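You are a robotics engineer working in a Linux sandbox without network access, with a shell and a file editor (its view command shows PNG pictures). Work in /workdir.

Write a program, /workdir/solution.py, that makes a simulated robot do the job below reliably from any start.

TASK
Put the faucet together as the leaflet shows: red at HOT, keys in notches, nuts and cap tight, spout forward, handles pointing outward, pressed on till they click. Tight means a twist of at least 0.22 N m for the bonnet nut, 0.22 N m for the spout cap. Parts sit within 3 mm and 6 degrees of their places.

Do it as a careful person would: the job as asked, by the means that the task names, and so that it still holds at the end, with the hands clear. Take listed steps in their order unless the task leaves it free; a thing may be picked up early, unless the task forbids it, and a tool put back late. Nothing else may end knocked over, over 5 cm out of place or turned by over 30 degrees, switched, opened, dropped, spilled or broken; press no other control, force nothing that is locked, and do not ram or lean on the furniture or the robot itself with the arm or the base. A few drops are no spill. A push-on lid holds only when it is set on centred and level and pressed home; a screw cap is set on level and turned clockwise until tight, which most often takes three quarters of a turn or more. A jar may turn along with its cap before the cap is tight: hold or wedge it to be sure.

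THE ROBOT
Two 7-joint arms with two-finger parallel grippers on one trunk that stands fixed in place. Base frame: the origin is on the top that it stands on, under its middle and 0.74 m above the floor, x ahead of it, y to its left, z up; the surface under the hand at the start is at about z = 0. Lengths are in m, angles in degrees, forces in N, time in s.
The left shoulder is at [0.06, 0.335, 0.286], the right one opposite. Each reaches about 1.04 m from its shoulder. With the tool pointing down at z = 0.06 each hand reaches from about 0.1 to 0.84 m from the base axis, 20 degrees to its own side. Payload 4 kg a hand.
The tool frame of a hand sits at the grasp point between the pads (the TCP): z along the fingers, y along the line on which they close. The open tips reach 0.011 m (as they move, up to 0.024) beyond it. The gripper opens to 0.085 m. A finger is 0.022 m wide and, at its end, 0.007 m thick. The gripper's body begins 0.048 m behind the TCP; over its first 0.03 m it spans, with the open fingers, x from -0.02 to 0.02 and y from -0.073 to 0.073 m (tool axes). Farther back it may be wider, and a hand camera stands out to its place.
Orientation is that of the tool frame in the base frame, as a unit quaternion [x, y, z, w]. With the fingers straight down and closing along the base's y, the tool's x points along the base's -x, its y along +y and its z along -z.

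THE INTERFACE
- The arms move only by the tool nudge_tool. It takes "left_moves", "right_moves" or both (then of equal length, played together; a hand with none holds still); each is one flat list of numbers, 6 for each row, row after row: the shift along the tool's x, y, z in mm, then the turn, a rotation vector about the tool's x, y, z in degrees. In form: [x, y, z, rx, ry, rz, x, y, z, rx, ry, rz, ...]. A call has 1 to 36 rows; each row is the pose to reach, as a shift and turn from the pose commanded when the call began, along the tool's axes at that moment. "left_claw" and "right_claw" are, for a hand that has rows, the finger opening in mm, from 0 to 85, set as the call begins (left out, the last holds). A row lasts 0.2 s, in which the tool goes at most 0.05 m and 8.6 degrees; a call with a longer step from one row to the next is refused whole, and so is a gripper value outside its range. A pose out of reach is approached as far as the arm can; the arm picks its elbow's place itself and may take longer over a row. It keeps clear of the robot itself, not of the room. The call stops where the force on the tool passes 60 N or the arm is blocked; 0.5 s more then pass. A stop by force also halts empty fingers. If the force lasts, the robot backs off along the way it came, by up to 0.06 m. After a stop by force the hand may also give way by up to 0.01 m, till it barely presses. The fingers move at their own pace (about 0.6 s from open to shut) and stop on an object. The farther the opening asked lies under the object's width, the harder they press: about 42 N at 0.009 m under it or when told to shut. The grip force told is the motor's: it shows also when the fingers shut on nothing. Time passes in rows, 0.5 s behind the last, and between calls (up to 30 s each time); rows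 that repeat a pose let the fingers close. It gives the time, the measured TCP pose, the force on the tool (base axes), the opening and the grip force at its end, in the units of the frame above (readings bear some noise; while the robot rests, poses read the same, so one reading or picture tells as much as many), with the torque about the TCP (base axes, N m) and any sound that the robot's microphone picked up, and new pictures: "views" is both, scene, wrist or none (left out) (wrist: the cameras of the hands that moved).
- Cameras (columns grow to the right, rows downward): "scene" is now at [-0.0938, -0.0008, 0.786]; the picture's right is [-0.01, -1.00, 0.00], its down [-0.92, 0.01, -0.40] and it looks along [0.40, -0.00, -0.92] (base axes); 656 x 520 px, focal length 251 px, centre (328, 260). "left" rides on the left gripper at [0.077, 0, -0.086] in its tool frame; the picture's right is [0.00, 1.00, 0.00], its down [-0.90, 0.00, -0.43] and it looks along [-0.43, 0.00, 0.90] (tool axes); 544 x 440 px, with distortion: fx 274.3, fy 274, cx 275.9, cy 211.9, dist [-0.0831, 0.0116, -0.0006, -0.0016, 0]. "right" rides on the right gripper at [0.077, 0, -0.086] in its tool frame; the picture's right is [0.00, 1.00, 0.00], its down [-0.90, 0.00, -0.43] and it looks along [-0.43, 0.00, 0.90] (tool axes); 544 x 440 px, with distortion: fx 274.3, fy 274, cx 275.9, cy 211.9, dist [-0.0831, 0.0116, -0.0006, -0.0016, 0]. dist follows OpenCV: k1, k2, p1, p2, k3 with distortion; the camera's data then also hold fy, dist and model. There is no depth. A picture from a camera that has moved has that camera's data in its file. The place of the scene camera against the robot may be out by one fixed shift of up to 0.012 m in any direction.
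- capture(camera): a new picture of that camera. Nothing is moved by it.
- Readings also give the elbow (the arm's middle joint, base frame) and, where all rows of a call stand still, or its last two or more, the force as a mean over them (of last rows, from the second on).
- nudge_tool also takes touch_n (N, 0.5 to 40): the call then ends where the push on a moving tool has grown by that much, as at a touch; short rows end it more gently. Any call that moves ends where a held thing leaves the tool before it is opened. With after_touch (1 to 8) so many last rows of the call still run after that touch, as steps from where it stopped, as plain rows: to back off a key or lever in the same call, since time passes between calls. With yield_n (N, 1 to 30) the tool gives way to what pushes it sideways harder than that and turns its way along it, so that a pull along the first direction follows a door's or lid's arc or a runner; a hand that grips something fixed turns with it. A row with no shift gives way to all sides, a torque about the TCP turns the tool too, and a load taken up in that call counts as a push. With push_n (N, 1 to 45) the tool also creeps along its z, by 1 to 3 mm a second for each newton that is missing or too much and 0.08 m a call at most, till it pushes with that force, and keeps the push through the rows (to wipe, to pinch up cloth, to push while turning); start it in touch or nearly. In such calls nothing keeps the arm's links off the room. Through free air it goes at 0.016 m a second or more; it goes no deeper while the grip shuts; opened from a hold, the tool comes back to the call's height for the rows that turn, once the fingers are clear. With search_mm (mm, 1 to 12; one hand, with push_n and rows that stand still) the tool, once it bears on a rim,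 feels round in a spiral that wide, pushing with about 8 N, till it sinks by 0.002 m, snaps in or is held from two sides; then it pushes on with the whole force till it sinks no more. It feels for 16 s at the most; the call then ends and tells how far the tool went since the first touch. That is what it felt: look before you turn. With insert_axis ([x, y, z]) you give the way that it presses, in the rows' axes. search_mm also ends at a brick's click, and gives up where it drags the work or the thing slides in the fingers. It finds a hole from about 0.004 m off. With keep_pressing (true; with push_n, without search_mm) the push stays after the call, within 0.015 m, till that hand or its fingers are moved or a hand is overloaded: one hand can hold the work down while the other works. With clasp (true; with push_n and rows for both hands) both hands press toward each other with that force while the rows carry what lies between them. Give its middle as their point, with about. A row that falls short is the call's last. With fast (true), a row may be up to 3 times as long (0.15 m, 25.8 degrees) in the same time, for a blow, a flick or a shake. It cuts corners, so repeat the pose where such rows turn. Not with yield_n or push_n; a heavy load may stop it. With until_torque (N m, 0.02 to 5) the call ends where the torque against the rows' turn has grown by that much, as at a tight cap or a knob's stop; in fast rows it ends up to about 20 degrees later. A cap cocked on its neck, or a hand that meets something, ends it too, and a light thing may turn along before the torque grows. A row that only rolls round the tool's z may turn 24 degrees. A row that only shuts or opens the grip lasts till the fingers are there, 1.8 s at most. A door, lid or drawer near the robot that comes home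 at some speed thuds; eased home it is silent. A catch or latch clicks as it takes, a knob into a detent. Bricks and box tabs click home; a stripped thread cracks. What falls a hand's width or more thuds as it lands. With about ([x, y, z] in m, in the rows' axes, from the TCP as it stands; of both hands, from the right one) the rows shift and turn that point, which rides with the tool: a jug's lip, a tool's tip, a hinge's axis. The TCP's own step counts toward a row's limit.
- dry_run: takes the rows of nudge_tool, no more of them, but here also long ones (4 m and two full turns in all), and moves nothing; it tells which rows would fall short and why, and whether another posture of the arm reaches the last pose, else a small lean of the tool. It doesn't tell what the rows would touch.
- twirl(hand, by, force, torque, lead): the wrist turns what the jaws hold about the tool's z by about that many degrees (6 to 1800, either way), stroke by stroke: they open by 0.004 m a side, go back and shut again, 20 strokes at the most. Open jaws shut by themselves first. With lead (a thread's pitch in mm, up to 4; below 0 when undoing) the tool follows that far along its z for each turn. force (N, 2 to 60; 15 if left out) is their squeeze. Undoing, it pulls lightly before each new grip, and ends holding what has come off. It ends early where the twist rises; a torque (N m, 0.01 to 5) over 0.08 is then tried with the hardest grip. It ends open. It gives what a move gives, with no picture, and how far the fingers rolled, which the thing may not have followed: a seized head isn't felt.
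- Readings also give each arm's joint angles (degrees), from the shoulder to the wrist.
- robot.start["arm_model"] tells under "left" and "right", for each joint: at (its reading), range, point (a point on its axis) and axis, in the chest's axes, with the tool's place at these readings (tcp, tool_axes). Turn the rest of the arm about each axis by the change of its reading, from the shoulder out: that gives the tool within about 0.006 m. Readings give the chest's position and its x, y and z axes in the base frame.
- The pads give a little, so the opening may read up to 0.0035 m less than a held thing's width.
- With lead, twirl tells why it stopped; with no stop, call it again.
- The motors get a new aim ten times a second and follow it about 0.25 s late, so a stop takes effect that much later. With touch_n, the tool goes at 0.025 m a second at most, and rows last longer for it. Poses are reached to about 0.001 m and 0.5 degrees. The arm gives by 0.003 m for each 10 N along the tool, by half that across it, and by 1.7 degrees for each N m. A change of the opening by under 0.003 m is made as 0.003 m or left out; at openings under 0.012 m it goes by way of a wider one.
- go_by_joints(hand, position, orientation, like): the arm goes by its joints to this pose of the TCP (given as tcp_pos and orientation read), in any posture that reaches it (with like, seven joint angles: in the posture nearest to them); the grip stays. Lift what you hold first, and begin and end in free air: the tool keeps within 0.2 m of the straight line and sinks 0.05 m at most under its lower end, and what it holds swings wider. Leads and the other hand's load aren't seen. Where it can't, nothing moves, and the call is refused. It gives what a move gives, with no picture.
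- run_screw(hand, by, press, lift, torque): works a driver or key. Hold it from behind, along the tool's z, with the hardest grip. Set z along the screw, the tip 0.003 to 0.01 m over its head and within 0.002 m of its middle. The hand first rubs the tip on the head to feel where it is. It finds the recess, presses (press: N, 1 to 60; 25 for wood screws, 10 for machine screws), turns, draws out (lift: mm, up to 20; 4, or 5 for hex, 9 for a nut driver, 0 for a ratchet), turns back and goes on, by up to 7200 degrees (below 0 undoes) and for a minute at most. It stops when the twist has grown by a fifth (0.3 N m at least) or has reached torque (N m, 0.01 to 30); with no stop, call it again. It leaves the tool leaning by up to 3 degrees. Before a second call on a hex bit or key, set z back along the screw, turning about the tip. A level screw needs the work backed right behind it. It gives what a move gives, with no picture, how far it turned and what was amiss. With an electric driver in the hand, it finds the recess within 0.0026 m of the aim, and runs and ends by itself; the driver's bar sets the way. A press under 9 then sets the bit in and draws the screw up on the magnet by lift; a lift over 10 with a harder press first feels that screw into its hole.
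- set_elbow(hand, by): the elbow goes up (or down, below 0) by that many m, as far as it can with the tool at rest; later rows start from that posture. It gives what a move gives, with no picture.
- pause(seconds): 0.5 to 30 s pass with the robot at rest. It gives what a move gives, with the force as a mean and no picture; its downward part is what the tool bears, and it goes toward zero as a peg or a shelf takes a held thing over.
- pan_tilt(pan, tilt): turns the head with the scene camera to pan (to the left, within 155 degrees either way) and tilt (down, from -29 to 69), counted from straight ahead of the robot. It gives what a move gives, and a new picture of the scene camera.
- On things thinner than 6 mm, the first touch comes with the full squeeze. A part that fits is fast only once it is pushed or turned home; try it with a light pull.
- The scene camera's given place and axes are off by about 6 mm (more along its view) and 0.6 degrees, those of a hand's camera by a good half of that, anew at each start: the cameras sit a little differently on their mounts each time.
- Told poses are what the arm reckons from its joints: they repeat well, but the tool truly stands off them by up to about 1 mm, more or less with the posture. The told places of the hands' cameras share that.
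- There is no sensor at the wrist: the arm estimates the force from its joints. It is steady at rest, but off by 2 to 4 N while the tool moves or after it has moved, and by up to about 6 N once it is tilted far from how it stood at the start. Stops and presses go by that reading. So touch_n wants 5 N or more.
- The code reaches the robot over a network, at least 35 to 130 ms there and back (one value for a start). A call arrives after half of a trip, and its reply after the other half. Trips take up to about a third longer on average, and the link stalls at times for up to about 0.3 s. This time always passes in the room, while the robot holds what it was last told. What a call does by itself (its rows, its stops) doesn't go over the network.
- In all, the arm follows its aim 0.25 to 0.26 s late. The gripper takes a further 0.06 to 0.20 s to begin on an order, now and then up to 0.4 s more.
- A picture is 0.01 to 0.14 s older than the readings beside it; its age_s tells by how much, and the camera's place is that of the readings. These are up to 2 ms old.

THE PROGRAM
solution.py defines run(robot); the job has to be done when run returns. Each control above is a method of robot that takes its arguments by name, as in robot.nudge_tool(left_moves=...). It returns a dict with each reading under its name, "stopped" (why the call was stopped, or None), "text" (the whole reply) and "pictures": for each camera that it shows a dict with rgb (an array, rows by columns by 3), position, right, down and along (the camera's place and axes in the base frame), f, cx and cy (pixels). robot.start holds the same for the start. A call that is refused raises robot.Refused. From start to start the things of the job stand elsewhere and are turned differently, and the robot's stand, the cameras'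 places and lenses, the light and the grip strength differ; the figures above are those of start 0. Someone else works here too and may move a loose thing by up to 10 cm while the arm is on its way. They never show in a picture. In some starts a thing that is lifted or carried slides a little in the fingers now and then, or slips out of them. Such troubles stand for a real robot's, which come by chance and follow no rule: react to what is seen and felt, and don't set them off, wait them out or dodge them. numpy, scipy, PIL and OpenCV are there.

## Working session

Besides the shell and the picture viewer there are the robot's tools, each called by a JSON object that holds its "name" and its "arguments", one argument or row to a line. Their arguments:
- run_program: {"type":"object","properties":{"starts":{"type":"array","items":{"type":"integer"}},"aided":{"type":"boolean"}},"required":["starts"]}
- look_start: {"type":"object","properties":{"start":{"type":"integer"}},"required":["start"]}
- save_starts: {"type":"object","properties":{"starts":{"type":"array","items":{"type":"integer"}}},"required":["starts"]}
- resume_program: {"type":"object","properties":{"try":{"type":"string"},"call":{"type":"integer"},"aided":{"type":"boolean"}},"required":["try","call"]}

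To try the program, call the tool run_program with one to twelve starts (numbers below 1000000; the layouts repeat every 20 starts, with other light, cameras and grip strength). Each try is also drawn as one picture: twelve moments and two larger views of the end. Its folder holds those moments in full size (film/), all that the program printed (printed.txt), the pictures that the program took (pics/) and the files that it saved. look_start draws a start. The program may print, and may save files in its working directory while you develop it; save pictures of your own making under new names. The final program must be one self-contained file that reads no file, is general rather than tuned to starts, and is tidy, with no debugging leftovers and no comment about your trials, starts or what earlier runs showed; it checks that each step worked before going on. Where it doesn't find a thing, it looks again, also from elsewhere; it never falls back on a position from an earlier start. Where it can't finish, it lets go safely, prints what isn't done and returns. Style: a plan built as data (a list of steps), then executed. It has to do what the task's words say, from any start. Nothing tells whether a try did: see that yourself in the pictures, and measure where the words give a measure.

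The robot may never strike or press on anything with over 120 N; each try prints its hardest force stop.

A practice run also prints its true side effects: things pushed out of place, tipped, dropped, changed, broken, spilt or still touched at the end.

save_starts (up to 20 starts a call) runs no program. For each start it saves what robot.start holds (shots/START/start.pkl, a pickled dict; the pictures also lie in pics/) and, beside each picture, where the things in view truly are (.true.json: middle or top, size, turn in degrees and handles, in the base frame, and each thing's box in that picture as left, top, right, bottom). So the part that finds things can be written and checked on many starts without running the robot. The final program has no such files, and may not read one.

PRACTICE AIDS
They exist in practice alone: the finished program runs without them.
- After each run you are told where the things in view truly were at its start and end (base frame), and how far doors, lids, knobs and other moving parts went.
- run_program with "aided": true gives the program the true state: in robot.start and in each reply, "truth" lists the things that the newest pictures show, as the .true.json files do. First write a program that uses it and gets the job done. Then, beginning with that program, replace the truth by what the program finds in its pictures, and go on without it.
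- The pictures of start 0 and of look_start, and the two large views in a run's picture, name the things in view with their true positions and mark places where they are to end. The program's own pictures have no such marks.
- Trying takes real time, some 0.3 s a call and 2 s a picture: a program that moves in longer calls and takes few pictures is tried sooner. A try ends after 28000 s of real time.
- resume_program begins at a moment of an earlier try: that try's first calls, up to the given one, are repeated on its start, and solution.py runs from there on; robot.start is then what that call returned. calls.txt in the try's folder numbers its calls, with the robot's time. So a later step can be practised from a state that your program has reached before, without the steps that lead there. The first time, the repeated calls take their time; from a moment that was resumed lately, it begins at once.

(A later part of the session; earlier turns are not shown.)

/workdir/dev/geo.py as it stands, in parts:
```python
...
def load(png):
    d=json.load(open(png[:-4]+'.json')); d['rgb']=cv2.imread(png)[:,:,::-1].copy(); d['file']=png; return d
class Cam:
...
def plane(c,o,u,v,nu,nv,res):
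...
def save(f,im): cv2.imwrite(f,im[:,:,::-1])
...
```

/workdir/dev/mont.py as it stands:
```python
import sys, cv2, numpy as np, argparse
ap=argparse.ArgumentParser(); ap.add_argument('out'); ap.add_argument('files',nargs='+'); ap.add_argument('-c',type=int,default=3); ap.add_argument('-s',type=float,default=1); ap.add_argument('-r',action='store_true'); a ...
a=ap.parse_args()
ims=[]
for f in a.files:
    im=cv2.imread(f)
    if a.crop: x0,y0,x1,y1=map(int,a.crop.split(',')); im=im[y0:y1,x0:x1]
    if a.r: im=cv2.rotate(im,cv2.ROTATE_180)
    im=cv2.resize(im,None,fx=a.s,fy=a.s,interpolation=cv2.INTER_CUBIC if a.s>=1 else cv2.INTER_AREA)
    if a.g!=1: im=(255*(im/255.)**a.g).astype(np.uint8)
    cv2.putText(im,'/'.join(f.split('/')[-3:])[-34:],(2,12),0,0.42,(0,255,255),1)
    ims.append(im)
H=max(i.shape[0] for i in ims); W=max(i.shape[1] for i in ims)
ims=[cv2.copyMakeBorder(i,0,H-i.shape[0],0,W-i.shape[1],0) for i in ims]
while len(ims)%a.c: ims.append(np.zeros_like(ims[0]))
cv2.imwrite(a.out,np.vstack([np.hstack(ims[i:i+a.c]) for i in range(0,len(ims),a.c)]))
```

```bash
cd /workdir; cat runs/010*/printed.txt | grep -v want | cut -c1-200 | head -46; tail -2 runs/010*/calls.txt; python3 dev/mont.py /tmp/a.png $(ls runs/010*/pics/*.png | tail -n 20) -c 10 -s 1.1 --crop 191,80,361,360
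```

```text
jump r t 518.1 p [0.3, -0.4999, 0.2495] err [ 0.   0.1 -0.5] F [-1.8, 3.7, -0.6] w 0.058 g 0.0  
jump l t 524.5 p [0.4145, 0.1901, 0.2198] err [-0.5  0.1 -0.2] F [-1.3, 0.0, -1.4] w 0.0452 g 0.0  
move l t 525.9 p [0.4158, 0.1893, 0.0824] err [ 0.8 -0.7 -0.2] F [-0.7, 0.9, -0.1] w 0.0352 g 0.1  
move l t 526.8 p [0.4142, 0.1902, 0.053] err [-0.8  0.2  0.4] F [-0.6, 0.2, -0.1] w 0.0352 g 0.0  
still l t 528.1 p [0.4144, 0.1902, 0.0531]  F [-0.7, -0.4, -0.4] w 0.0127 g 39.4  
move l t 530.1 p [0.4149, 0.189, 0.2204] err [-0.1 -1.   0.4] F [-0.7, 0.9, -2.2] w 0.0127 g 40.2  
   TRUE hot handle [([0.417, 0.189, 0.193], 0.0, 1)]
jump l t 534.0 p [0.3995, -0.0805, 0.2198] err [-0.5 -0.1 -0.2] F [0.5, 1.2, -1.5] w 0.0127 g 39.5  
move l t 534.8 p [0.4006, -0.0802, 0.1883] err [0.6 0.2 0.7] F [0.8, 0.1, -1.2] w 0.0127 g 39.3  
move l t 535.6 p [0.3993, -0.0807, 0.1806] err [-0.7 -0.3 -1. ] F [1.0, -0.2, -0.1] w 0.0127 g 40.1  
   TRUE hot handle [([0.4, -0.082, 0.154], -90.0, 1)]
move l t 538.2 p [0.3998, -0.0796, 0.1588] err [-0.2  0.8 10.2] F [-1.3, 0.5, 0.7] w 0.0127 g 40.2 ["stopped in row 10 (left hand): the force on the tool changed by as much as was asked; the commanded
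   TRUE hot handle [([0.4, -0.081, 0.132], -90.0, 0)]
still l t 539.5 p [0.3998, -0.0796, 0.1587]  F [-0.8, -0.4, 0.0] w 0.0348 g 0.0  
move l t 540.5 p [0.4005, -0.0807, 0.2107] err [ 0.5 -0.3  0.7] F [-1.4, 0.2, -0.4] w 0.0348 g 0.0  
   TRUE hot handle [([0.4, -0.081, 0.132], -90.0, 0)]
move l t 541.9 p [0.3995, -0.1093, 0.1992] err [-0.5 -0.9 -0.8] F [-1.5, 0.2, -0.7] w 0.0 g 32.2  
move l t 544.2 p [0.4006, -0.1086, 0.1729] err [ 0.6 -0.2 32.9] F [-0.2, 0.2, 2.1] w 0.0 g 32.1 ["stopped in row 9 (left hand): the force on the tool changed by as much as was asked; the commanded pos
   TRUE hot handle [([0.4, -0.081, 0.132], -90.0, 0)]
still l t 546.8 p [0.4004, -0.1088, 0.1727]  F [-0.2, 2.0, 10.6] w 0.0 g 29.5  
   TRUE hot handle [([0.4, -0.081, 0.132], -90.0, 0)]
still l t 549.5 p [0.4005, -0.1087, 0.1716]  F [-3.3, 4.8, 20.0] w 0.0 g 29.9 ['heard: snap'] ['heard=snap']
   TRUE hot handle [([0.4, -0.081, 0.131], -90.0, 0)]
still l t 552.1 p [0.4005, -0.1086, 0.1715]  F [-5.7, 8.0, 31.0] w 0.0 g 30.0  
   TRUE hot handle [([0.4, -0.081, 0.131], -90.0, 0)]
move l t 553.2 p [0.4, -0.1084, 0.2325] err [  0.    0.  -17.5] F [0.1, -2.1, -1.7] w 0.0 g 32.0  
   TRUE hot handle [([0.4, -0.081, 0.13], -90.0, 0)]
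jump l t 556.8 p [0.3296, 0.3297, 0.2997] err [-0.4 -0.3 -0.3] F [0.8, -1.3, -1.0] w 0.0 g 31.7  
jump r t 561.8 p [0.219, 0.1804, 0.2199] err [ 0.   0.2 -0.1] F [-1.5, -0.1, -0.1] w 0.058 g 0.1  
move r t 563.2 p [0.2186, 0.1801, 0.0828] err [-0.4 -0.1  0.2] F [-0.9, -0.9, 0.5] w 0.0352 g 0.0  
move r t 564.4 p [0.2188, 0.18, 0.0524] err [-0.2 -0.2 -0.2] F [-1.8, 0.3, -0.2] w 0.0352 g 0.0  
still r t 565.6 p [0.2188, 0.18, 0.0526]  F [-2.0, 1.4, 0.2] w 0.0127 g 40.0  
move r t 567.6 p [0.2186, 0.1797, 0.2202] err [-0.4 -0.5  0.2] F [-0.9, 2.2, -3.1] w 0.0127 g 40.1  
   TRUE cold handle [([0.218, 0.18, 0.193], -166.0, 0)]
jump r t 571.8 p [0.3996, -0.3402, 0.22] err [-0.4 -0.6  0. ] F [-1.9, 3.6, -0.6] w 0.0127 g 40.1  
move r t 572.6 p [0.4004, -0.3394, 0.1874] err [ 0.4  0.2 -0.2] F [-3.5, -0.5, -1.3] w 0.0127 g 39.9  
move r t 573.4 p [0.3998, -0.3395, 0.1821] err [-0.2  0.1  0.5] F [-3.2, 0.6, 0.4] w 0.0127 g 39.8  
   TRUE cold handle [([0.399, -0.339, 0.155], 90.0, 0)]
move r t 576.2 p [0.4001, -0.3396, 0.1583] err [0.1 0.  9.7] F [-2.1, -0.5, 1.8] w 0.0127 g 39.8 ["stopped in row 10 (right hand): the force on the tool changed by as much as was asked; the commanded 
   TRUE cold handle [([0.4, -0.339, 0.132], 90.0, 0)]
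still r t 577.4 p [0.4001, -0.3395, 0.1583]  F [-2.0, -0.1, 1.3] w 0.0348 g 0.0  
move r t 578.4 p [0.3999, -0.3396, 0.2105] err [-0.1  0.   0.5] F [-1.9, 0.4, -1.5] w 0.0348 g 0.1  
   TRUE cold handle [([0.4, -0.339, 0.132], 90.0, 0)]
move r t 579.8 p [0.3998, -0.3108, 0.1996] err [-0.2  0.8 -0.4] F [-2.3, -1.6, -0.1] w 0.0 g 32.5  
move r t 582.1 p [0.4012, -0.3116, 0.1726] err [ 1.2  0.  32.6] F [-1.0, 1.7, 0.1] w 0.0 g 32.6 ["stopped in row 9 (right hand): the force on the tool changed by as much as was asked; the commanded po
   TRUE cold handle [([0.4, -0.339, 0.132], 90.0, 0)]
203 591.1 s nudge_tool
204 591.2 s capture
```

View /tmp/a.png

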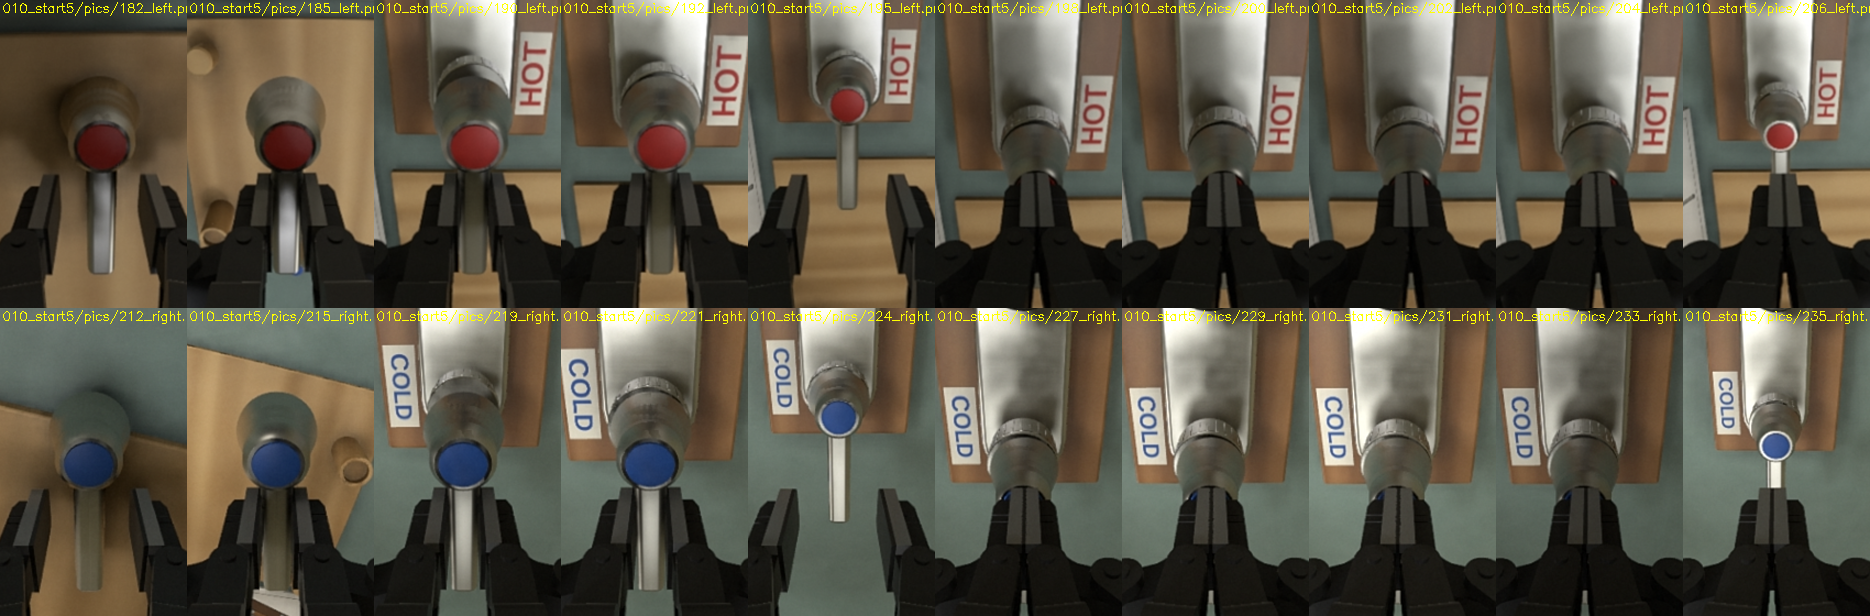

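```bash
cd /workdir
python3 - <<'EOF'
import sys; sys.path.insert(0,'dev')
from geo import *
d=pickle.load(open('/tmp/cal_right5.pkl','rb'))
def side(f,o,h,w=.02,res=.00012,dd=d,u=None):
    c=Cam(load(f),dd)
    if u is None:
        v=np.array(o)-c.p; u=np.array([v[1],-v[0],0]); u/=np.linalg.norm(u)
    return plane(c,o,u,[0,0,1],(-w,w),h,res)
fs=sorted(glob.glob('runs/003_start5/pics/*right.png')); print(fs)
o=[.0593,-.1141,0]
a=[side(f,o,(-.012,.07)) for f in fs[1:4]]
a.append(side('runs/004_start5/pics/047_right.png',[.438,.013,.009],(-.012,.07)))
a.append(side('runs/007_start5/pics/103_right.png',[.4,-.209,.147],(-.012,.07)))
b=[side('runs/007_start5/pics/063_right.png',[.4,-.3116,.088],(-.03,.052),.025),side('runs/009_start5/pics/176_right.png',[.4,-.21,.13],(-.03,.052),.025),side('runs/010_start5/pics/224_right.png',[.4,-.3116,.115],(-.03,.052),.025),side('runs/010_start5/pics/221_right.png',[.4,-.3116,.115],(-.03,.052),.025)]
a=np.hstack(a); b=np.hstack(b); w=min(a.shape[1],b.shape[1])
save('/tmp/a.png',(255*(np.vstack([a[:,:w],b[:,:w]])/255.)**.7).astype(np.uint8))
EOF
```

```text
['runs/003_start5/pics/000_right.png', 'runs/003_start5/pics/044_right.png', 'runs/003_start5/pics/047_right.png', 'runs/003_start5/pics/051_right.png', 'runs/003_start5/pics/056_right.png']
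```

View /tmp/a.png

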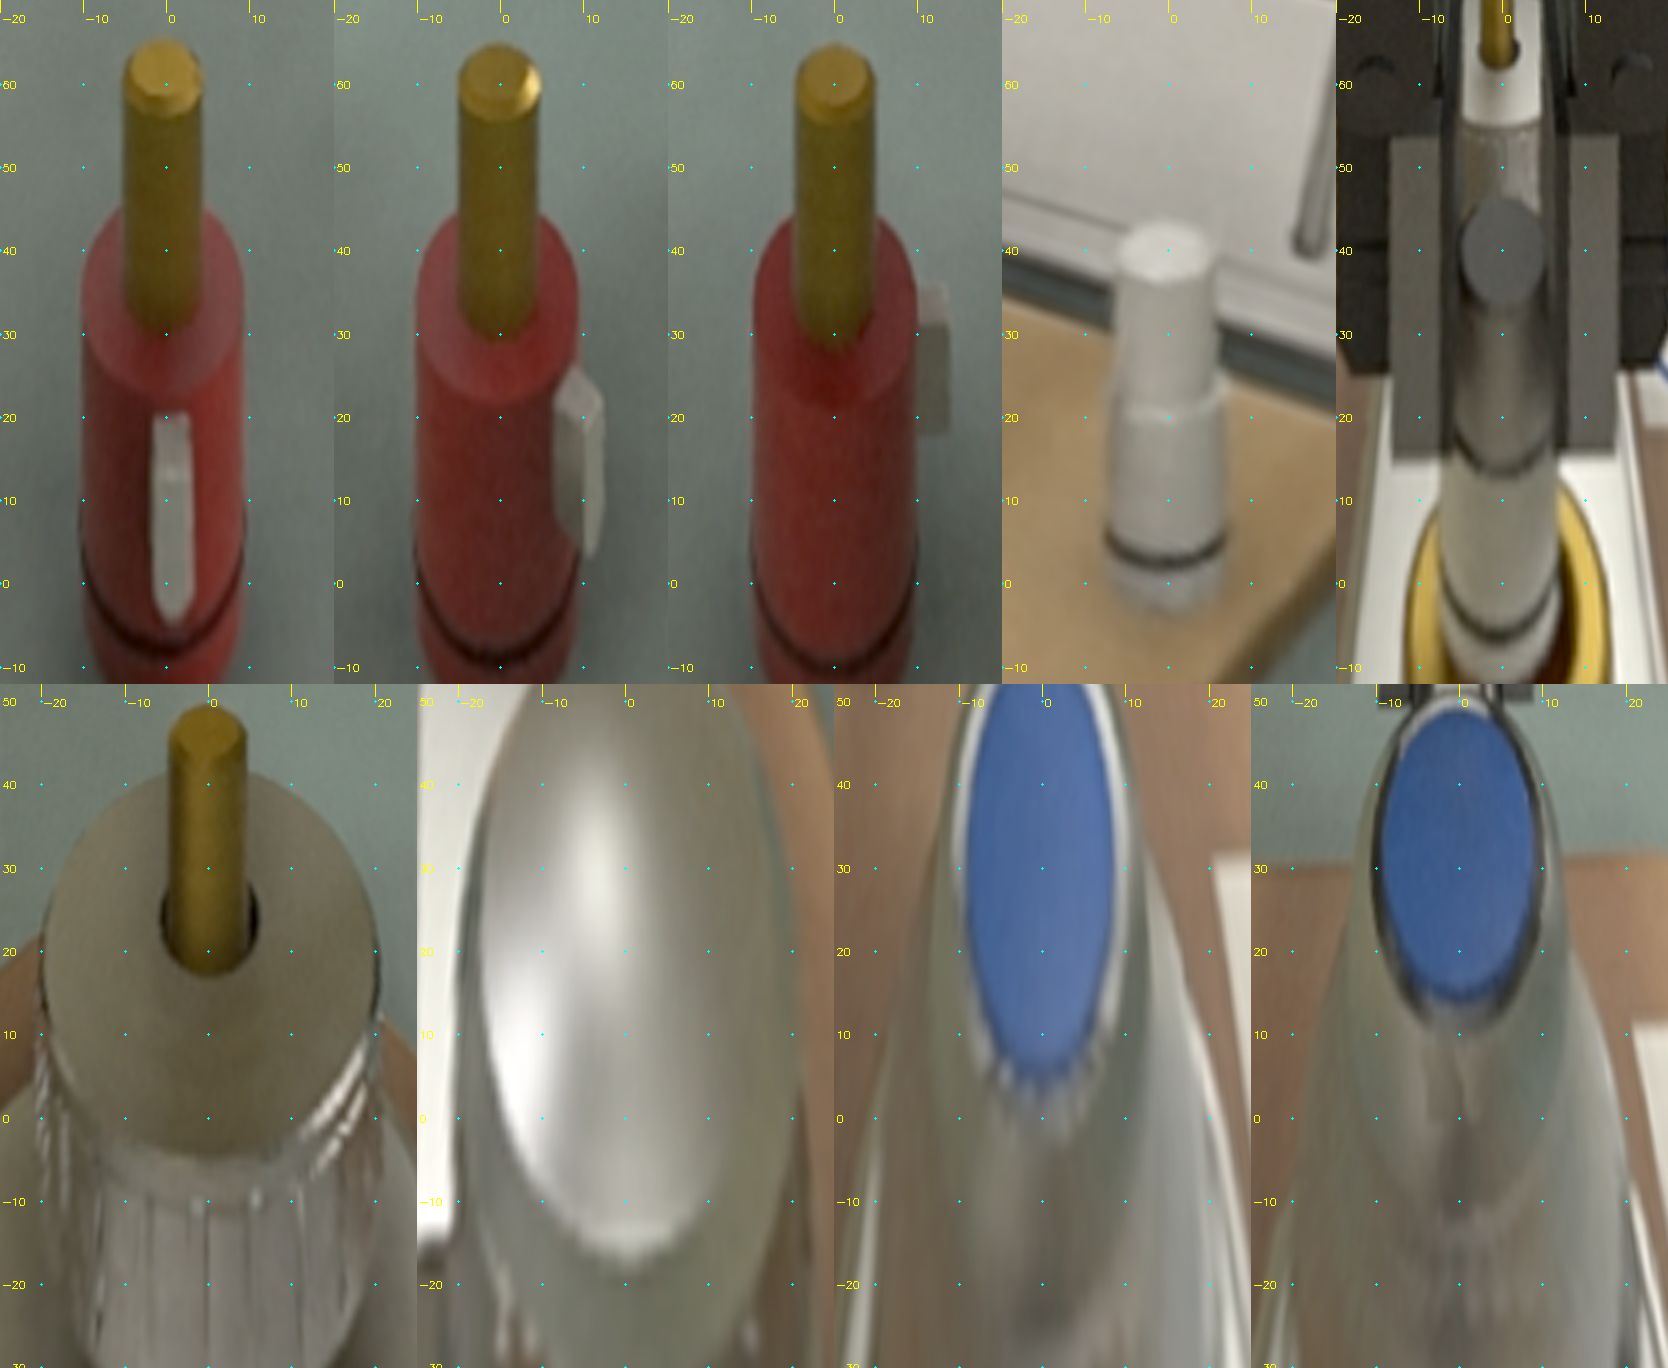

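```bash
cd /workdir; ls; wc -l dev/*.py solution.py
```

```text
dev
pics
runs
shots
solution.py
start0
   43 dev/ba1.py
   36 dev/base.py
   55 dev/geo.py
   16 dev/mont.py
   67 dev/proto.py
   99 solution.py
  316 total
```

```bash
cd /workdir; cat dev/geo.py; cat dev/proto.py; cat dev/base.py; cat dev/mont.py
```

```text
import numpy as np, cv2, json, glob, pickle
from scipy.spatial.transform import Rotation as Rot
from scipy.optimize import least_squares
def load(png):
    d=json.load(open(png[:-4]+'.json')); d['rgb']=cv2.imread(png)[:,:,::-1].copy(); d['file']=png; return d
class Cam:
    def __init__(s,d,delta=np.zeros(6)):
        s.d=d; s.rgb=d['rgb']
        R=np.array([d['right'],d['down'],d['along']]).T; u,_,vt=np.linalg.svd(R); s.R0=u@vt; s.p0=np.array(d['position'],float)
        s.f=np.array([d['f'],d.get('fy',d['f'])]); s.c=np.array([d['cx'],d['cy']]); s.k=np.array(d.get('dist',np.zeros(5)),float)
        s.set(delta)
    def set(s,delta):
        s.p=s.p0+s.R0@delta[:3]; s.R=s.R0@Rot.from_rotvec(delta[3:6]).as_matrix()
        s.fs=1+(delta[6] if len(delta)>6 else 0)
    def proj(s,P):
        q=(np.asarray(P)-s.p)@s.R; z=np.maximum(q[...,2],1e-3); x=q[...,0]/z; y=q[...,1]/z; r=np.minimum(x*x+y*y,2.5); k=s.k
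        g=1+r*(k[0]+r*(k[1]+r*k[4]))
        return np.stack([x*g+2*k[2]*x*y+k[3]*(r+2*x*x),y*g+k[2]*(r+2*y*y)+2*k[3]*x*y],-1)*s.f*s.fs+s.c
    def ray(s,uv):
        K=np.array([[s.f[0]*s.fs,0,s.c[0]],[0,s.f[1]*s.fs,s.c[1]],[0,0,1]])
        n=cv2.undistortPointsIter(np.array(uv,float).reshape(-1,1,2),K,s.k,None,None,(3,30,1e-9)).reshape(-1,2)
        d=np.c_[n,np.ones(len(n))]@s.R.T; return d/np.linalg.norm(d,axis=1)[:,None]
    def onz(s,uv,z):
        d=s.ray(uv); return s.p+d*((z-s.p[2])/d[:,2])[:,None]
def tri(obs):
    A=np.zeros((3,3)); b=np.zeros(3)
    for c,uv in obs:
        d=c.ray(uv)[0]; M=np.eye(3)-np.outer(d,d); A+=M; b+=M@c.p
    return np.linalg.solve(A,b)
def ortho(c,x0,x1,y0,y1,z,res):
    X,Y=np.meshgrid(np.arange(x1,x0,-res),np.arange(y1,y0,-res),indexing='ij')
    uv=c.proj(np.stack([X,Y,0*X+z],-1)).astype(np.float32)
    return cv2.remap(c.rgb,uv[...,0],uv[...,1],cv2.INTER_CUBIC)
def plane(c,o,u,v,nu,nv,res):
    U,V=np.meshgrid(np.arange(*nu,res),np.arange(*nv,res)[::-1])
    uv=c.proj(np.array(o)+U[...,None]*np.array(u)+V[...,None]*np.array(v)).astype(np.float32)
    im=cv2.remap(c.rgb,uv[...,0],uv[...,1],cv2.INTER_CUBIC).copy()
    for a in np.arange(np.ceil(nu[0]*100),nu[1]*100):
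        x=int((a/100-nu[0])/res); cv2.line(im,(x,0),(x,12),(255,255,0)); cv2.putText(im,str(int(a*10)),(x+2,22),0,.35,(255,255,0))
        for b in np.arange(np.ceil(nv[0]*100),nv[1]*100):
            y=im.shape[0]-1-int((b/100-nv[0])/res); cv2.circle(im,(x,y),1,(0,255,255),-1)
    for b in np.arange(np.ceil(nv[0]*100),nv[1]*100):
        y=im.shape[0]-1-int((b/100-nv[0])/res); cv2.putText(im,str(int(b*10)),(2,y+4),0,.35,(255,255,0))
    return im
def save(f,im): cv2.imwrite(f,im[:,:,::-1])
def edges(c,P,T,reach):
    uv=c.proj(P); t=c.proj(P+T*1e-4)-uv; t/=np.linalg.norm(t,axis=1)[:,None]+1e-12; n=np.c_[t[:,1],-t[:,0]]
    s=np.arange(-reach-1,reach+1.01,.5); g=(uv[:,None]+n[:,None]*s[None,:,None]).astype(np.float32)
    v=cv2.remap(np.sqrt(c.rgb.astype(np.float32)),g[...,0],g[...,1],cv2.INTER_CUBIC)
    d=np.linalg.norm(v[:,2:]-v[:,:-2],axis=2); s=s[1:-1]
    pk=(d[:,1:-1]>=d[:,:-2])&(d[:,1:-1]>d[:,2:])
    w=d[:,1:-1]*pk*np.exp(-.5*(s[1:-1]/reach)**2); i=w.argmax(1)+1; a=np.arange(len(P))
    l,m,r=d[a,i-1],d[a,i],d[a,i+1]; off=s[i]+.25*(l-r)/np.minimum(l-2*m+r,-1e-6)
    ok=(w.max(1)>.5)&(uv[:,0]>5)&(uv[:,0]<539)&(uv[:,1]>5)&(uv[:,1]<250)
    return uv+n*off[:,None],n,ok
import numpy as np, cv2, pickle, json
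from scipy.spatial.transform import Rotation as Rot
CAM_P=np.array([0.077,0,-0.086])
a=np.radians(25.4)
CAM_R=np.array([[0,1,0],[-np.cos(a),0,-np.sin(a)],[-np.sin(a),0,np.cos(a)]]).T
def down(yaw=0.,pitch=0.):
    return Rot.from_euler('z',yaw,degrees=True).as_matrix()@Rot.from_euler('y',-pitch,degrees=True).as_matrix()@np.diag([-1.,1,-1])
def tip(w): return 0.0105+np.sqrt(0.05715**2-(w/2-0.0049)**2)-0.043
MODEL=pickle.load(open('/workdir/shots/0/start.pkl','rb'))['arm_model']
CH=np.array([0,0,0.2857])
def fk(h,q):
    m=MODEL[h]; R=np.eye(3); t=CH.copy(); ax=[]; pt=[]
    for i in range(7):
        a=np.array(m['axis'][i]); a/=np.linalg.norm(a); p=np.array(m['point'][i])
        ax.append(R@a); pt.append(R@p+t)
        Ri=Rot.from_rotvec(a*np.radians(q[i]-m['at'][i])).as_matrix()
        t=t+R@(p-Ri@p); R=R@Ri
    return R@m['tcp']+t,R@np.array(m['tool_axes']).T,np.array(ax),np.array(pt)
def ik(h,p,R):
    best=None
    W=p-R[:,2]*0.3095; S=np.array([.06,.335 if h=='left' else -.335,.286]); az=np.degrees(np.arctan2(W[1]-S[1],W[0]-S[0]))
    for j7 in (-120,0,120):
        q=np.array([-az if h=='left' else az,20,0,100,0,60,j7],float); fr=[0,1,3,4,5,6]
        for it in range(40):
            pp,RR,ax,pt=fk(h,q); e=np.r_[p-pp,.3*Rot.from_matrix(R@RR.T).as_rotvec()]
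            J=np.c_[np.cross(ax,pp-pt),.3*ax].T[:,fr]
            d=J.T@np.linalg.solve(J@J.T+1e-4*np.eye(6),e); q[fr]+=np.degrees(np.clip(d,-.4,.4))
            if np.linalg.norm(e)<1e-5: break
        q=(q+180)%360-180; r=np.array(MODEL[h]['range'])
        m=min((q-r[:,0]).min(),(r[:,1]-q).min())
        if np.linalg.norm(e)<1e-3 and (best is None or m>best[0]): best=(m,q)
    return best[1] if best and best[0]>0 else None
class Bot:
    def __init__(s,robot):
        s.r=robot; s.last=robot.start; s.truth={}; s.note()
    def note(s):
        seen={}
        for t in s.last.get('truth',[]): seen.setdefault(t['name'],[]).append(t)
        s.truth.update(seen)
    def pose(s,h):
        return np.array(s.last[h+'_tcp_pos']),Rot.from_quat(s.last[h+'_orientation']).as_matrix()
    def say(s,h,tag,p=None):
        L=s.last; extra=[l for l in L['text'].split('\n') if not l.startswith(('time_s','left_','right_','chest','head','left joints','right joints'))]
        print(tag,h[0],'t',L['time_s'],'p',L[h+'_tcp_pos'],'' if p is None else 'err %s'%np.round((np.array(L[h+'_tcp_pos'])-p)*1000,1),'F',L[h+'_force'],'w',L[h+'_width'],'g',L[h+'_gripper_force'],extra or '',[f'{k}={v}' for k,v in L.items() if not k.startswith(('time_s','left','right','chest','head','text','truth','pictures','stopped'))] or '')
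    def move(s,h,p,R=None,claw=None,step=0.04,astep=8,hold=0,**kw):
        p0,R0=s.pose(h); R=R0 if R is None else R; p=np.array(p)
        d=R0.T@(p-p0); w=Rot.from_matrix(R0.T@R).as_rotvec(degrees=True)
        n=int(max(1,np.ceil(np.linalg.norm(d)/step),np.ceil(np.linalg.norm(w)/astep)))
        rows=[list(d*1000*k/n)+list(w*k/n) for k in range(1,n+1)]; rows+=[rows[-1]]*hold
        if claw is not None: kw[h+'_claw']=claw
        kw[h+'_moves']=[float(v) for r in rows[:36] for v in r]
        s.last=s.r.nudge_tool(**kw); s.say(h,'move',p); return s.last
    def still(s,h,n=1,claw=None,**kw):
        if claw is not None: kw[h+'_claw']=claw
        s.last=s.r.nudge_tool(**{h+'_moves':[0.]*6*n},**kw); s.say(h,'still'); return s.last
    def jump(s,h,p,R):
        q=ik(h,np.array(p),R); assert q is not None
        s.last=s.r.go_by_joints(hand=h,position=[float(v) for v in p],orientation=Rot.from_matrix(R).as_quat().tolist(),like=q.tolist())
        s.say(h,'jump',np.array(p)); print('   want',np.round(q),'got',s.last[h+'_joint angles'],'elbow',s.last[h+'_elbow'])
    def snap(s,h,name=None):
        r=s.r.capture(camera=h); p=r['pictures'][h]; s.last['truth']=r.get('truth',[]); s.note()
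        if name: cv2.imwrite(name+'.png',p['rgb'][:,:,::-1])
        return p
    def tell(s,*names):
        for n in names: print('   TRUE',n,[(t['centre'],t['yaw'],t['tilt']) for t in s.truth[n]])
    def twirl(s,h,**kw):
        s.last=s.r.twirl(hand=h,**kw); s.say(h,'twirl')
import numpy as np, cv2, pickle, json
from scipy.spatial.transform import Rotation as Rot
CAM_P=np.array([0.077,0,-0.086])
a=np.arctan2(0.43,0.903)
CAM_R=np.array([[0,1,0],[-np.cos(a),0,-np.sin(a)],[-np.sin(a),0,np.cos(a)]]).T
def down(yaw=0.,pitch=0.):
    return Rot.from_euler('z',yaw,degrees=True).as_matrix()@Rot.from_euler('y',-pitch,degrees=True).as_matrix()@np.diag([-1.,1,-1])
class Bot:
    def __init__(s,robot):
        s.r=robot; s.last=robot.start; s.n=0
    def pose(s,h):
        return np.array(s.last[h+'_tcp_pos']),Rot.from_quat(s.last[h+'_orientation']).as_matrix()
    def rows(s,h,p,R,step=0.04,astep=8):
        p0,R0=s.pose(h)
        d=R0.T@(np.array(p)-p0); w=Rot.from_matrix(R0.T@R).as_rotvec(degrees=True)
        n=int(max(1,np.ceil(np.linalg.norm(d)/step),np.ceil(np.linalg.norm(w)/astep)))
        return [list(d*1000*k/n)+list(w*k/n) for k in range(1,n+1)]
    def move(s,h,p,R,claw=None,step=0.04,astep=8,**kw):
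        rows=s.rows(h,p,R,step,astep)
        if claw is not None: kw[h+'_claw']=claw
        kw[h+'_moves']=[float(v) for r in rows[:36] for v in r]
        s.last=s.r.nudge_tool(**kw)
        if len(rows)>36 and not s.last['stopped']: return s.move(h,p,R,None,step,astep)
        pe,Re=s.pose(h)
        print('move',h,np.round(p,4),'err mm',np.round((pe-p)*1000,1),'deg',round(np.degrees(Rot.from_matrix(Re.T@R).magnitude()),2),s.last['stopped'],s.last[h+'_joint angles'],'t',s.last['time_s'])
        return s.last
    def look(s,h,target,dist,yaw,pitch,name=None,vshift=0):
        R=down(yaw,pitch)
        al=R@CAM_R@np.array([0,vshift,1]); al/=np.linalg.norm(al)
        c=np.array(target)-al*dist
        s.move(h,c-R@CAM_P,R)
        return s.snap(h,name)
    def snap(s,h,name=None):
        r=s.r.capture(camera=h); p=r['pictures'][h]
        if name: cv2.imwrite(name+'.png',p['rgb'][:,:,::-1])
        return p
import sys, cv2, numpy as np, argparse
ap=argparse.ArgumentParser(); ap.add_argument('out'); ap.add_argument('files',nargs='+'); ap.add_argument('-c',type=int,default=3); ap.add_argument('-s',type=float,default=1); ap.add_argument('-r',action='store_true'); ap.add_argument('--crop',default=None); ap.add_argument('-g',type=float,default=1)
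a=ap.parse_args()
ims=[]
for f in a.files:
    im=cv2.imread(f)
    if a.crop: x0,y0,x1,y1=map(int,a.crop.split(',')); im=im[y0:y1,x0:x1]
    if a.r: im=cv2.rotate(im,cv2.ROTATE_180)
    im=cv2.resize(im,None,fx=a.s,fy=a.s,interpolation=cv2.INTER_CUBIC if a.s>=1 else cv2.INTER_AREA)
    if a.g!=1: im=(255*(im/255.)**a.g).astype(np.uint8)
    cv2.putText(im,'/'.join(f.split('/')[-3:])[-34:],(2,12),0,0.42,(0,255,255),1)
    ims.append(im)
H=max(i.shape[0] for i in ims); W=max(i.shape[1] for i in ims)
ims=[cv2.copyMakeBorder(i,0,H-i.shape[0],0,W-i.shape[1],0) for i in ims]
while len(ims)%a.c: ims.append(np.zeros_like(ims[0]))
cv2.imwrite(a.out,np.vstack([np.hstack(ims[i:i+a.c]) for i in range(0,len(ims),a.c)]))
```

```bash
cd /workdir; cat solution.py | tail -35; cat dev/ba1.py; ls runs runs/*/ | head -80; python3 dev/mont.py /tmp/m.png shots/{0,1,3,9,13,14}/pics/000_scene.png -c 3 -s 0.9
```

```text
        for n in names: print('   TRUE',n,[(t['centre'],t['yaw'],t['tilt']) for t in s.truth[n]])
    def twirl(s,h,**kw):
        s.last=s.r.twirl(hand=h,**kw); s.say(h,'twirl')
def run(robot):
    b=Bot(robot); b.last=robot.pause(seconds=.5)
    b.jump('right',[.3,-.5,.25],down(-90))
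    for h,name,c,yaw,seat,tyaw in [('left','hot handle',[.416,.19],0,[.4,-.1084],-90),('right','cold handle',[.218,.18],-166,[.4,-.3116],90)]:
        e=np.array([np.cos(np.radians(yaw)),np.sin(np.radians(yaw))]); hub=np.array(c)+.027*e; g=hub-.028*e
        gz=.019+tip(.011); y=yaw+180; R=down(y)
        b.jump(h,[*g,.22],R)
        b.move(h,[*g,.009+gz+.03],R,claw=35)
        b.move(h,[*g,.009+gz],R,step=.015)
        b.snap(h)
        b.still(h,1,claw=0)
        b.move(h,[*g,.22],R,step=.025)
        b.snap(h); b.tell(name)
        e=np.array([np.cos(np.radians(tyaw)),np.sin(np.radians(tyaw))]); g=np.array(seat)-.028*e; R=down(tyaw+180)
        b.jump(h,[*g,.22],R)
        b.move(h,[*g,.134+gz+.01],R)
        b.move(h,[*g,.134+gz+.004],R)
        b.snap(h); b.tell(name)
        b.move(h,[*g,.105+gz],R,step=.003,touch_n=6)
        b.snap(h); b.tell(name)
        b.still(h,1,claw=35)
        b.move(h,[*g,.21],R)
        b.snap(h); b.tell(name)
        b.move(h,[*seat,.2],R,claw=0)
        b.move(h,[*seat,.14],R,step=.004,touch_n=6)
        b.snap(h); b.tell(name)
        for f in (10,20,30):
            b.still(h,10,push_n=f)
            b.snap(h); b.tell(name)
        b.move(h,[*seat,.25],R)
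        b.snap(h); b.tell(name)
        if h=='left': b.jump(h,[0.33,0.33,0.3],down(90))
import sys; sys.path.insert(0,'dev')
from geo import *
fs=sorted(glob.glob('runs/004_start5/pics/0*_right.png'))[1:15]+sorted(glob.glob('runs/002_start5/pics/0*_right.png'))[1:]
C=[Cam(load(f)) for f in fs]
names='x y yaw S zs ro ri zp pro pri lx lw lh zw ly'.split()
g0=np.array([.4,-.21,0,.1016,.096,.015,.0115,.142,.014,.009,-.046,.03,.011,.05,.1016])
def model(g):
    x,y,yaw,S,zs,ro,ri,zp,pro,pri,lx,lw,lh,zw,ly=g
    P=[];T=[];K=[]
    a=np.linspace(0,2*np.pi,32,endpoint=False); e=np.c_[np.cos(a),np.sin(a),0*a]; t=np.c_[-np.sin(a),np.cos(a),0*a]
    for i,(cy,z,r) in enumerate([(S,zs,ro),(S,zs,ri),(-S,zs,ro),(-S,zs,ri),(0,zp,pro),(0,zp,pri)]):
        P.append([0,cy,z]+r*e); T.append(t); K+=[i]*32
    s=np.linspace(-.85,.85,10)
    for sy in (ly,-ly):
        for sg in (1,-1):
            P.append(np.c_[lx+sg*lh+0*s,sy+lw*s,zw+0*s]); T.append(np.tile([0,1,0],(10,1))); K+=[6]*10
            P.append(np.c_[lx+lh*s,sy+lw*sg+0*s,zw+0*s]); T.append(np.tile([1,0,0],(10,1))); K+=[7]*10
    R=Rot.from_euler('z',yaw).as_matrix()
    return np.vstack(P)@R.T+[x,y,0],np.vstack(T)@R.T,np.array(K)
g=g0.copy(); d=np.zeros(7)
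for reach in [7,5,3,2,1.5,1.5]:
    P,T,K=model(g); obs=[]
    for c in C:
        c.set(d); obs.append(edges(c,P,T,reach))
    def res(v,split=False):
        gg=v[:len(g)] if reach<4 else np.r_[v[:3],g0[3:]]
        P,T,K=model(gg); out=[]
        for c,(uv,n,ok) in zip(C,obs):
            c.set(v[len(g):]); out.append((((c.proj(P)-uv)*n).sum(1))[ok])
        if split: return out
        return np.r_[np.concatenate(out),v[len(g):]/[.003,.003,.003,.006,.006,.006,.01]*.3,(v[:len(g)]-g0)*10]
    r=least_squares(res,np.r_[g,d],loss='cauchy',f_scale=.5,x_scale=.001); g=r.x[:len(g)]; d=r.x[len(g):]
    print(reach,np.median(np.abs(r.fun)),np.round(d*1000,2))
print(dict(zip(names,np.round(g*1000,2).tolist())))
print([round(float(np.median(np.abs(o))),2) for o in res(r.x,True)])
pickle.dump(d,open('/tmp/cal_right5.pkl','wb'))
P,T,K=model(g)
ims=[]
for c,(uv,n,ok) in list(zip(C,obs))[::4]:
    im=cv2.resize(c.rgb[30:250,100:460],None,fx=2.5,fy=2.5,interpolation=cv2.INTER_CUBIC)
    for p in c.proj(P): cv2.circle(im,tuple(np.round((p-[100,30]+.5)*2.5-.5).astype(int)),1,(0,255,255),-1)
    ims.append(im)
save('/tmp/a.png',np.vstack([np.hstack(ims[:2]),np.hstack(ims[2:4])]))
runs:
002_start5
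003_start5
004_start5
005_start5
006_start5
007_start5
008_start5
009_start5
010_start5

runs/002_start5/:
body_0.png
body_1.png
body_2.png
bodyb_0.png
bodyb_1.png
bodyb_2.png
calls.txt
film
film.png
leaf_00.png
leaf_01.png
leaf_02.png
leaf_03.png
leaf_10.png
leaf_11.png
leaf_12.png
leaf_13.png
leaf_20.png
leaf_21.png
leaf_22.png
leaf_23.png
leaf_all.png
pics
printed.txt
solution.py

runs/003_start5/:
calls.txt
film
film.png
leaf_00.png
leaf_01.png
leaf_10.png
leaf_11.png
p_blue_cartridge1_a.png
p_bonnet_nut5_a.png
p_bonnet_nut7_a.png
p_cold_handle8_a.png
p_diverter_valve2_a.png
p_hot_handle6_a.png
p_spout_cap9_a.png
pics
printed.txt
red_0.png
red_1.png
red_2.png
ring.png
solution.py

runs/004_start5/:
calls.txt
film
film.png
pics
printed.txt
solution.py

runs/005_start5/:
calls.txt
film
film.png
pics
printed.txt
solution.py

runs/006_start5/:
calls.txt
film
```

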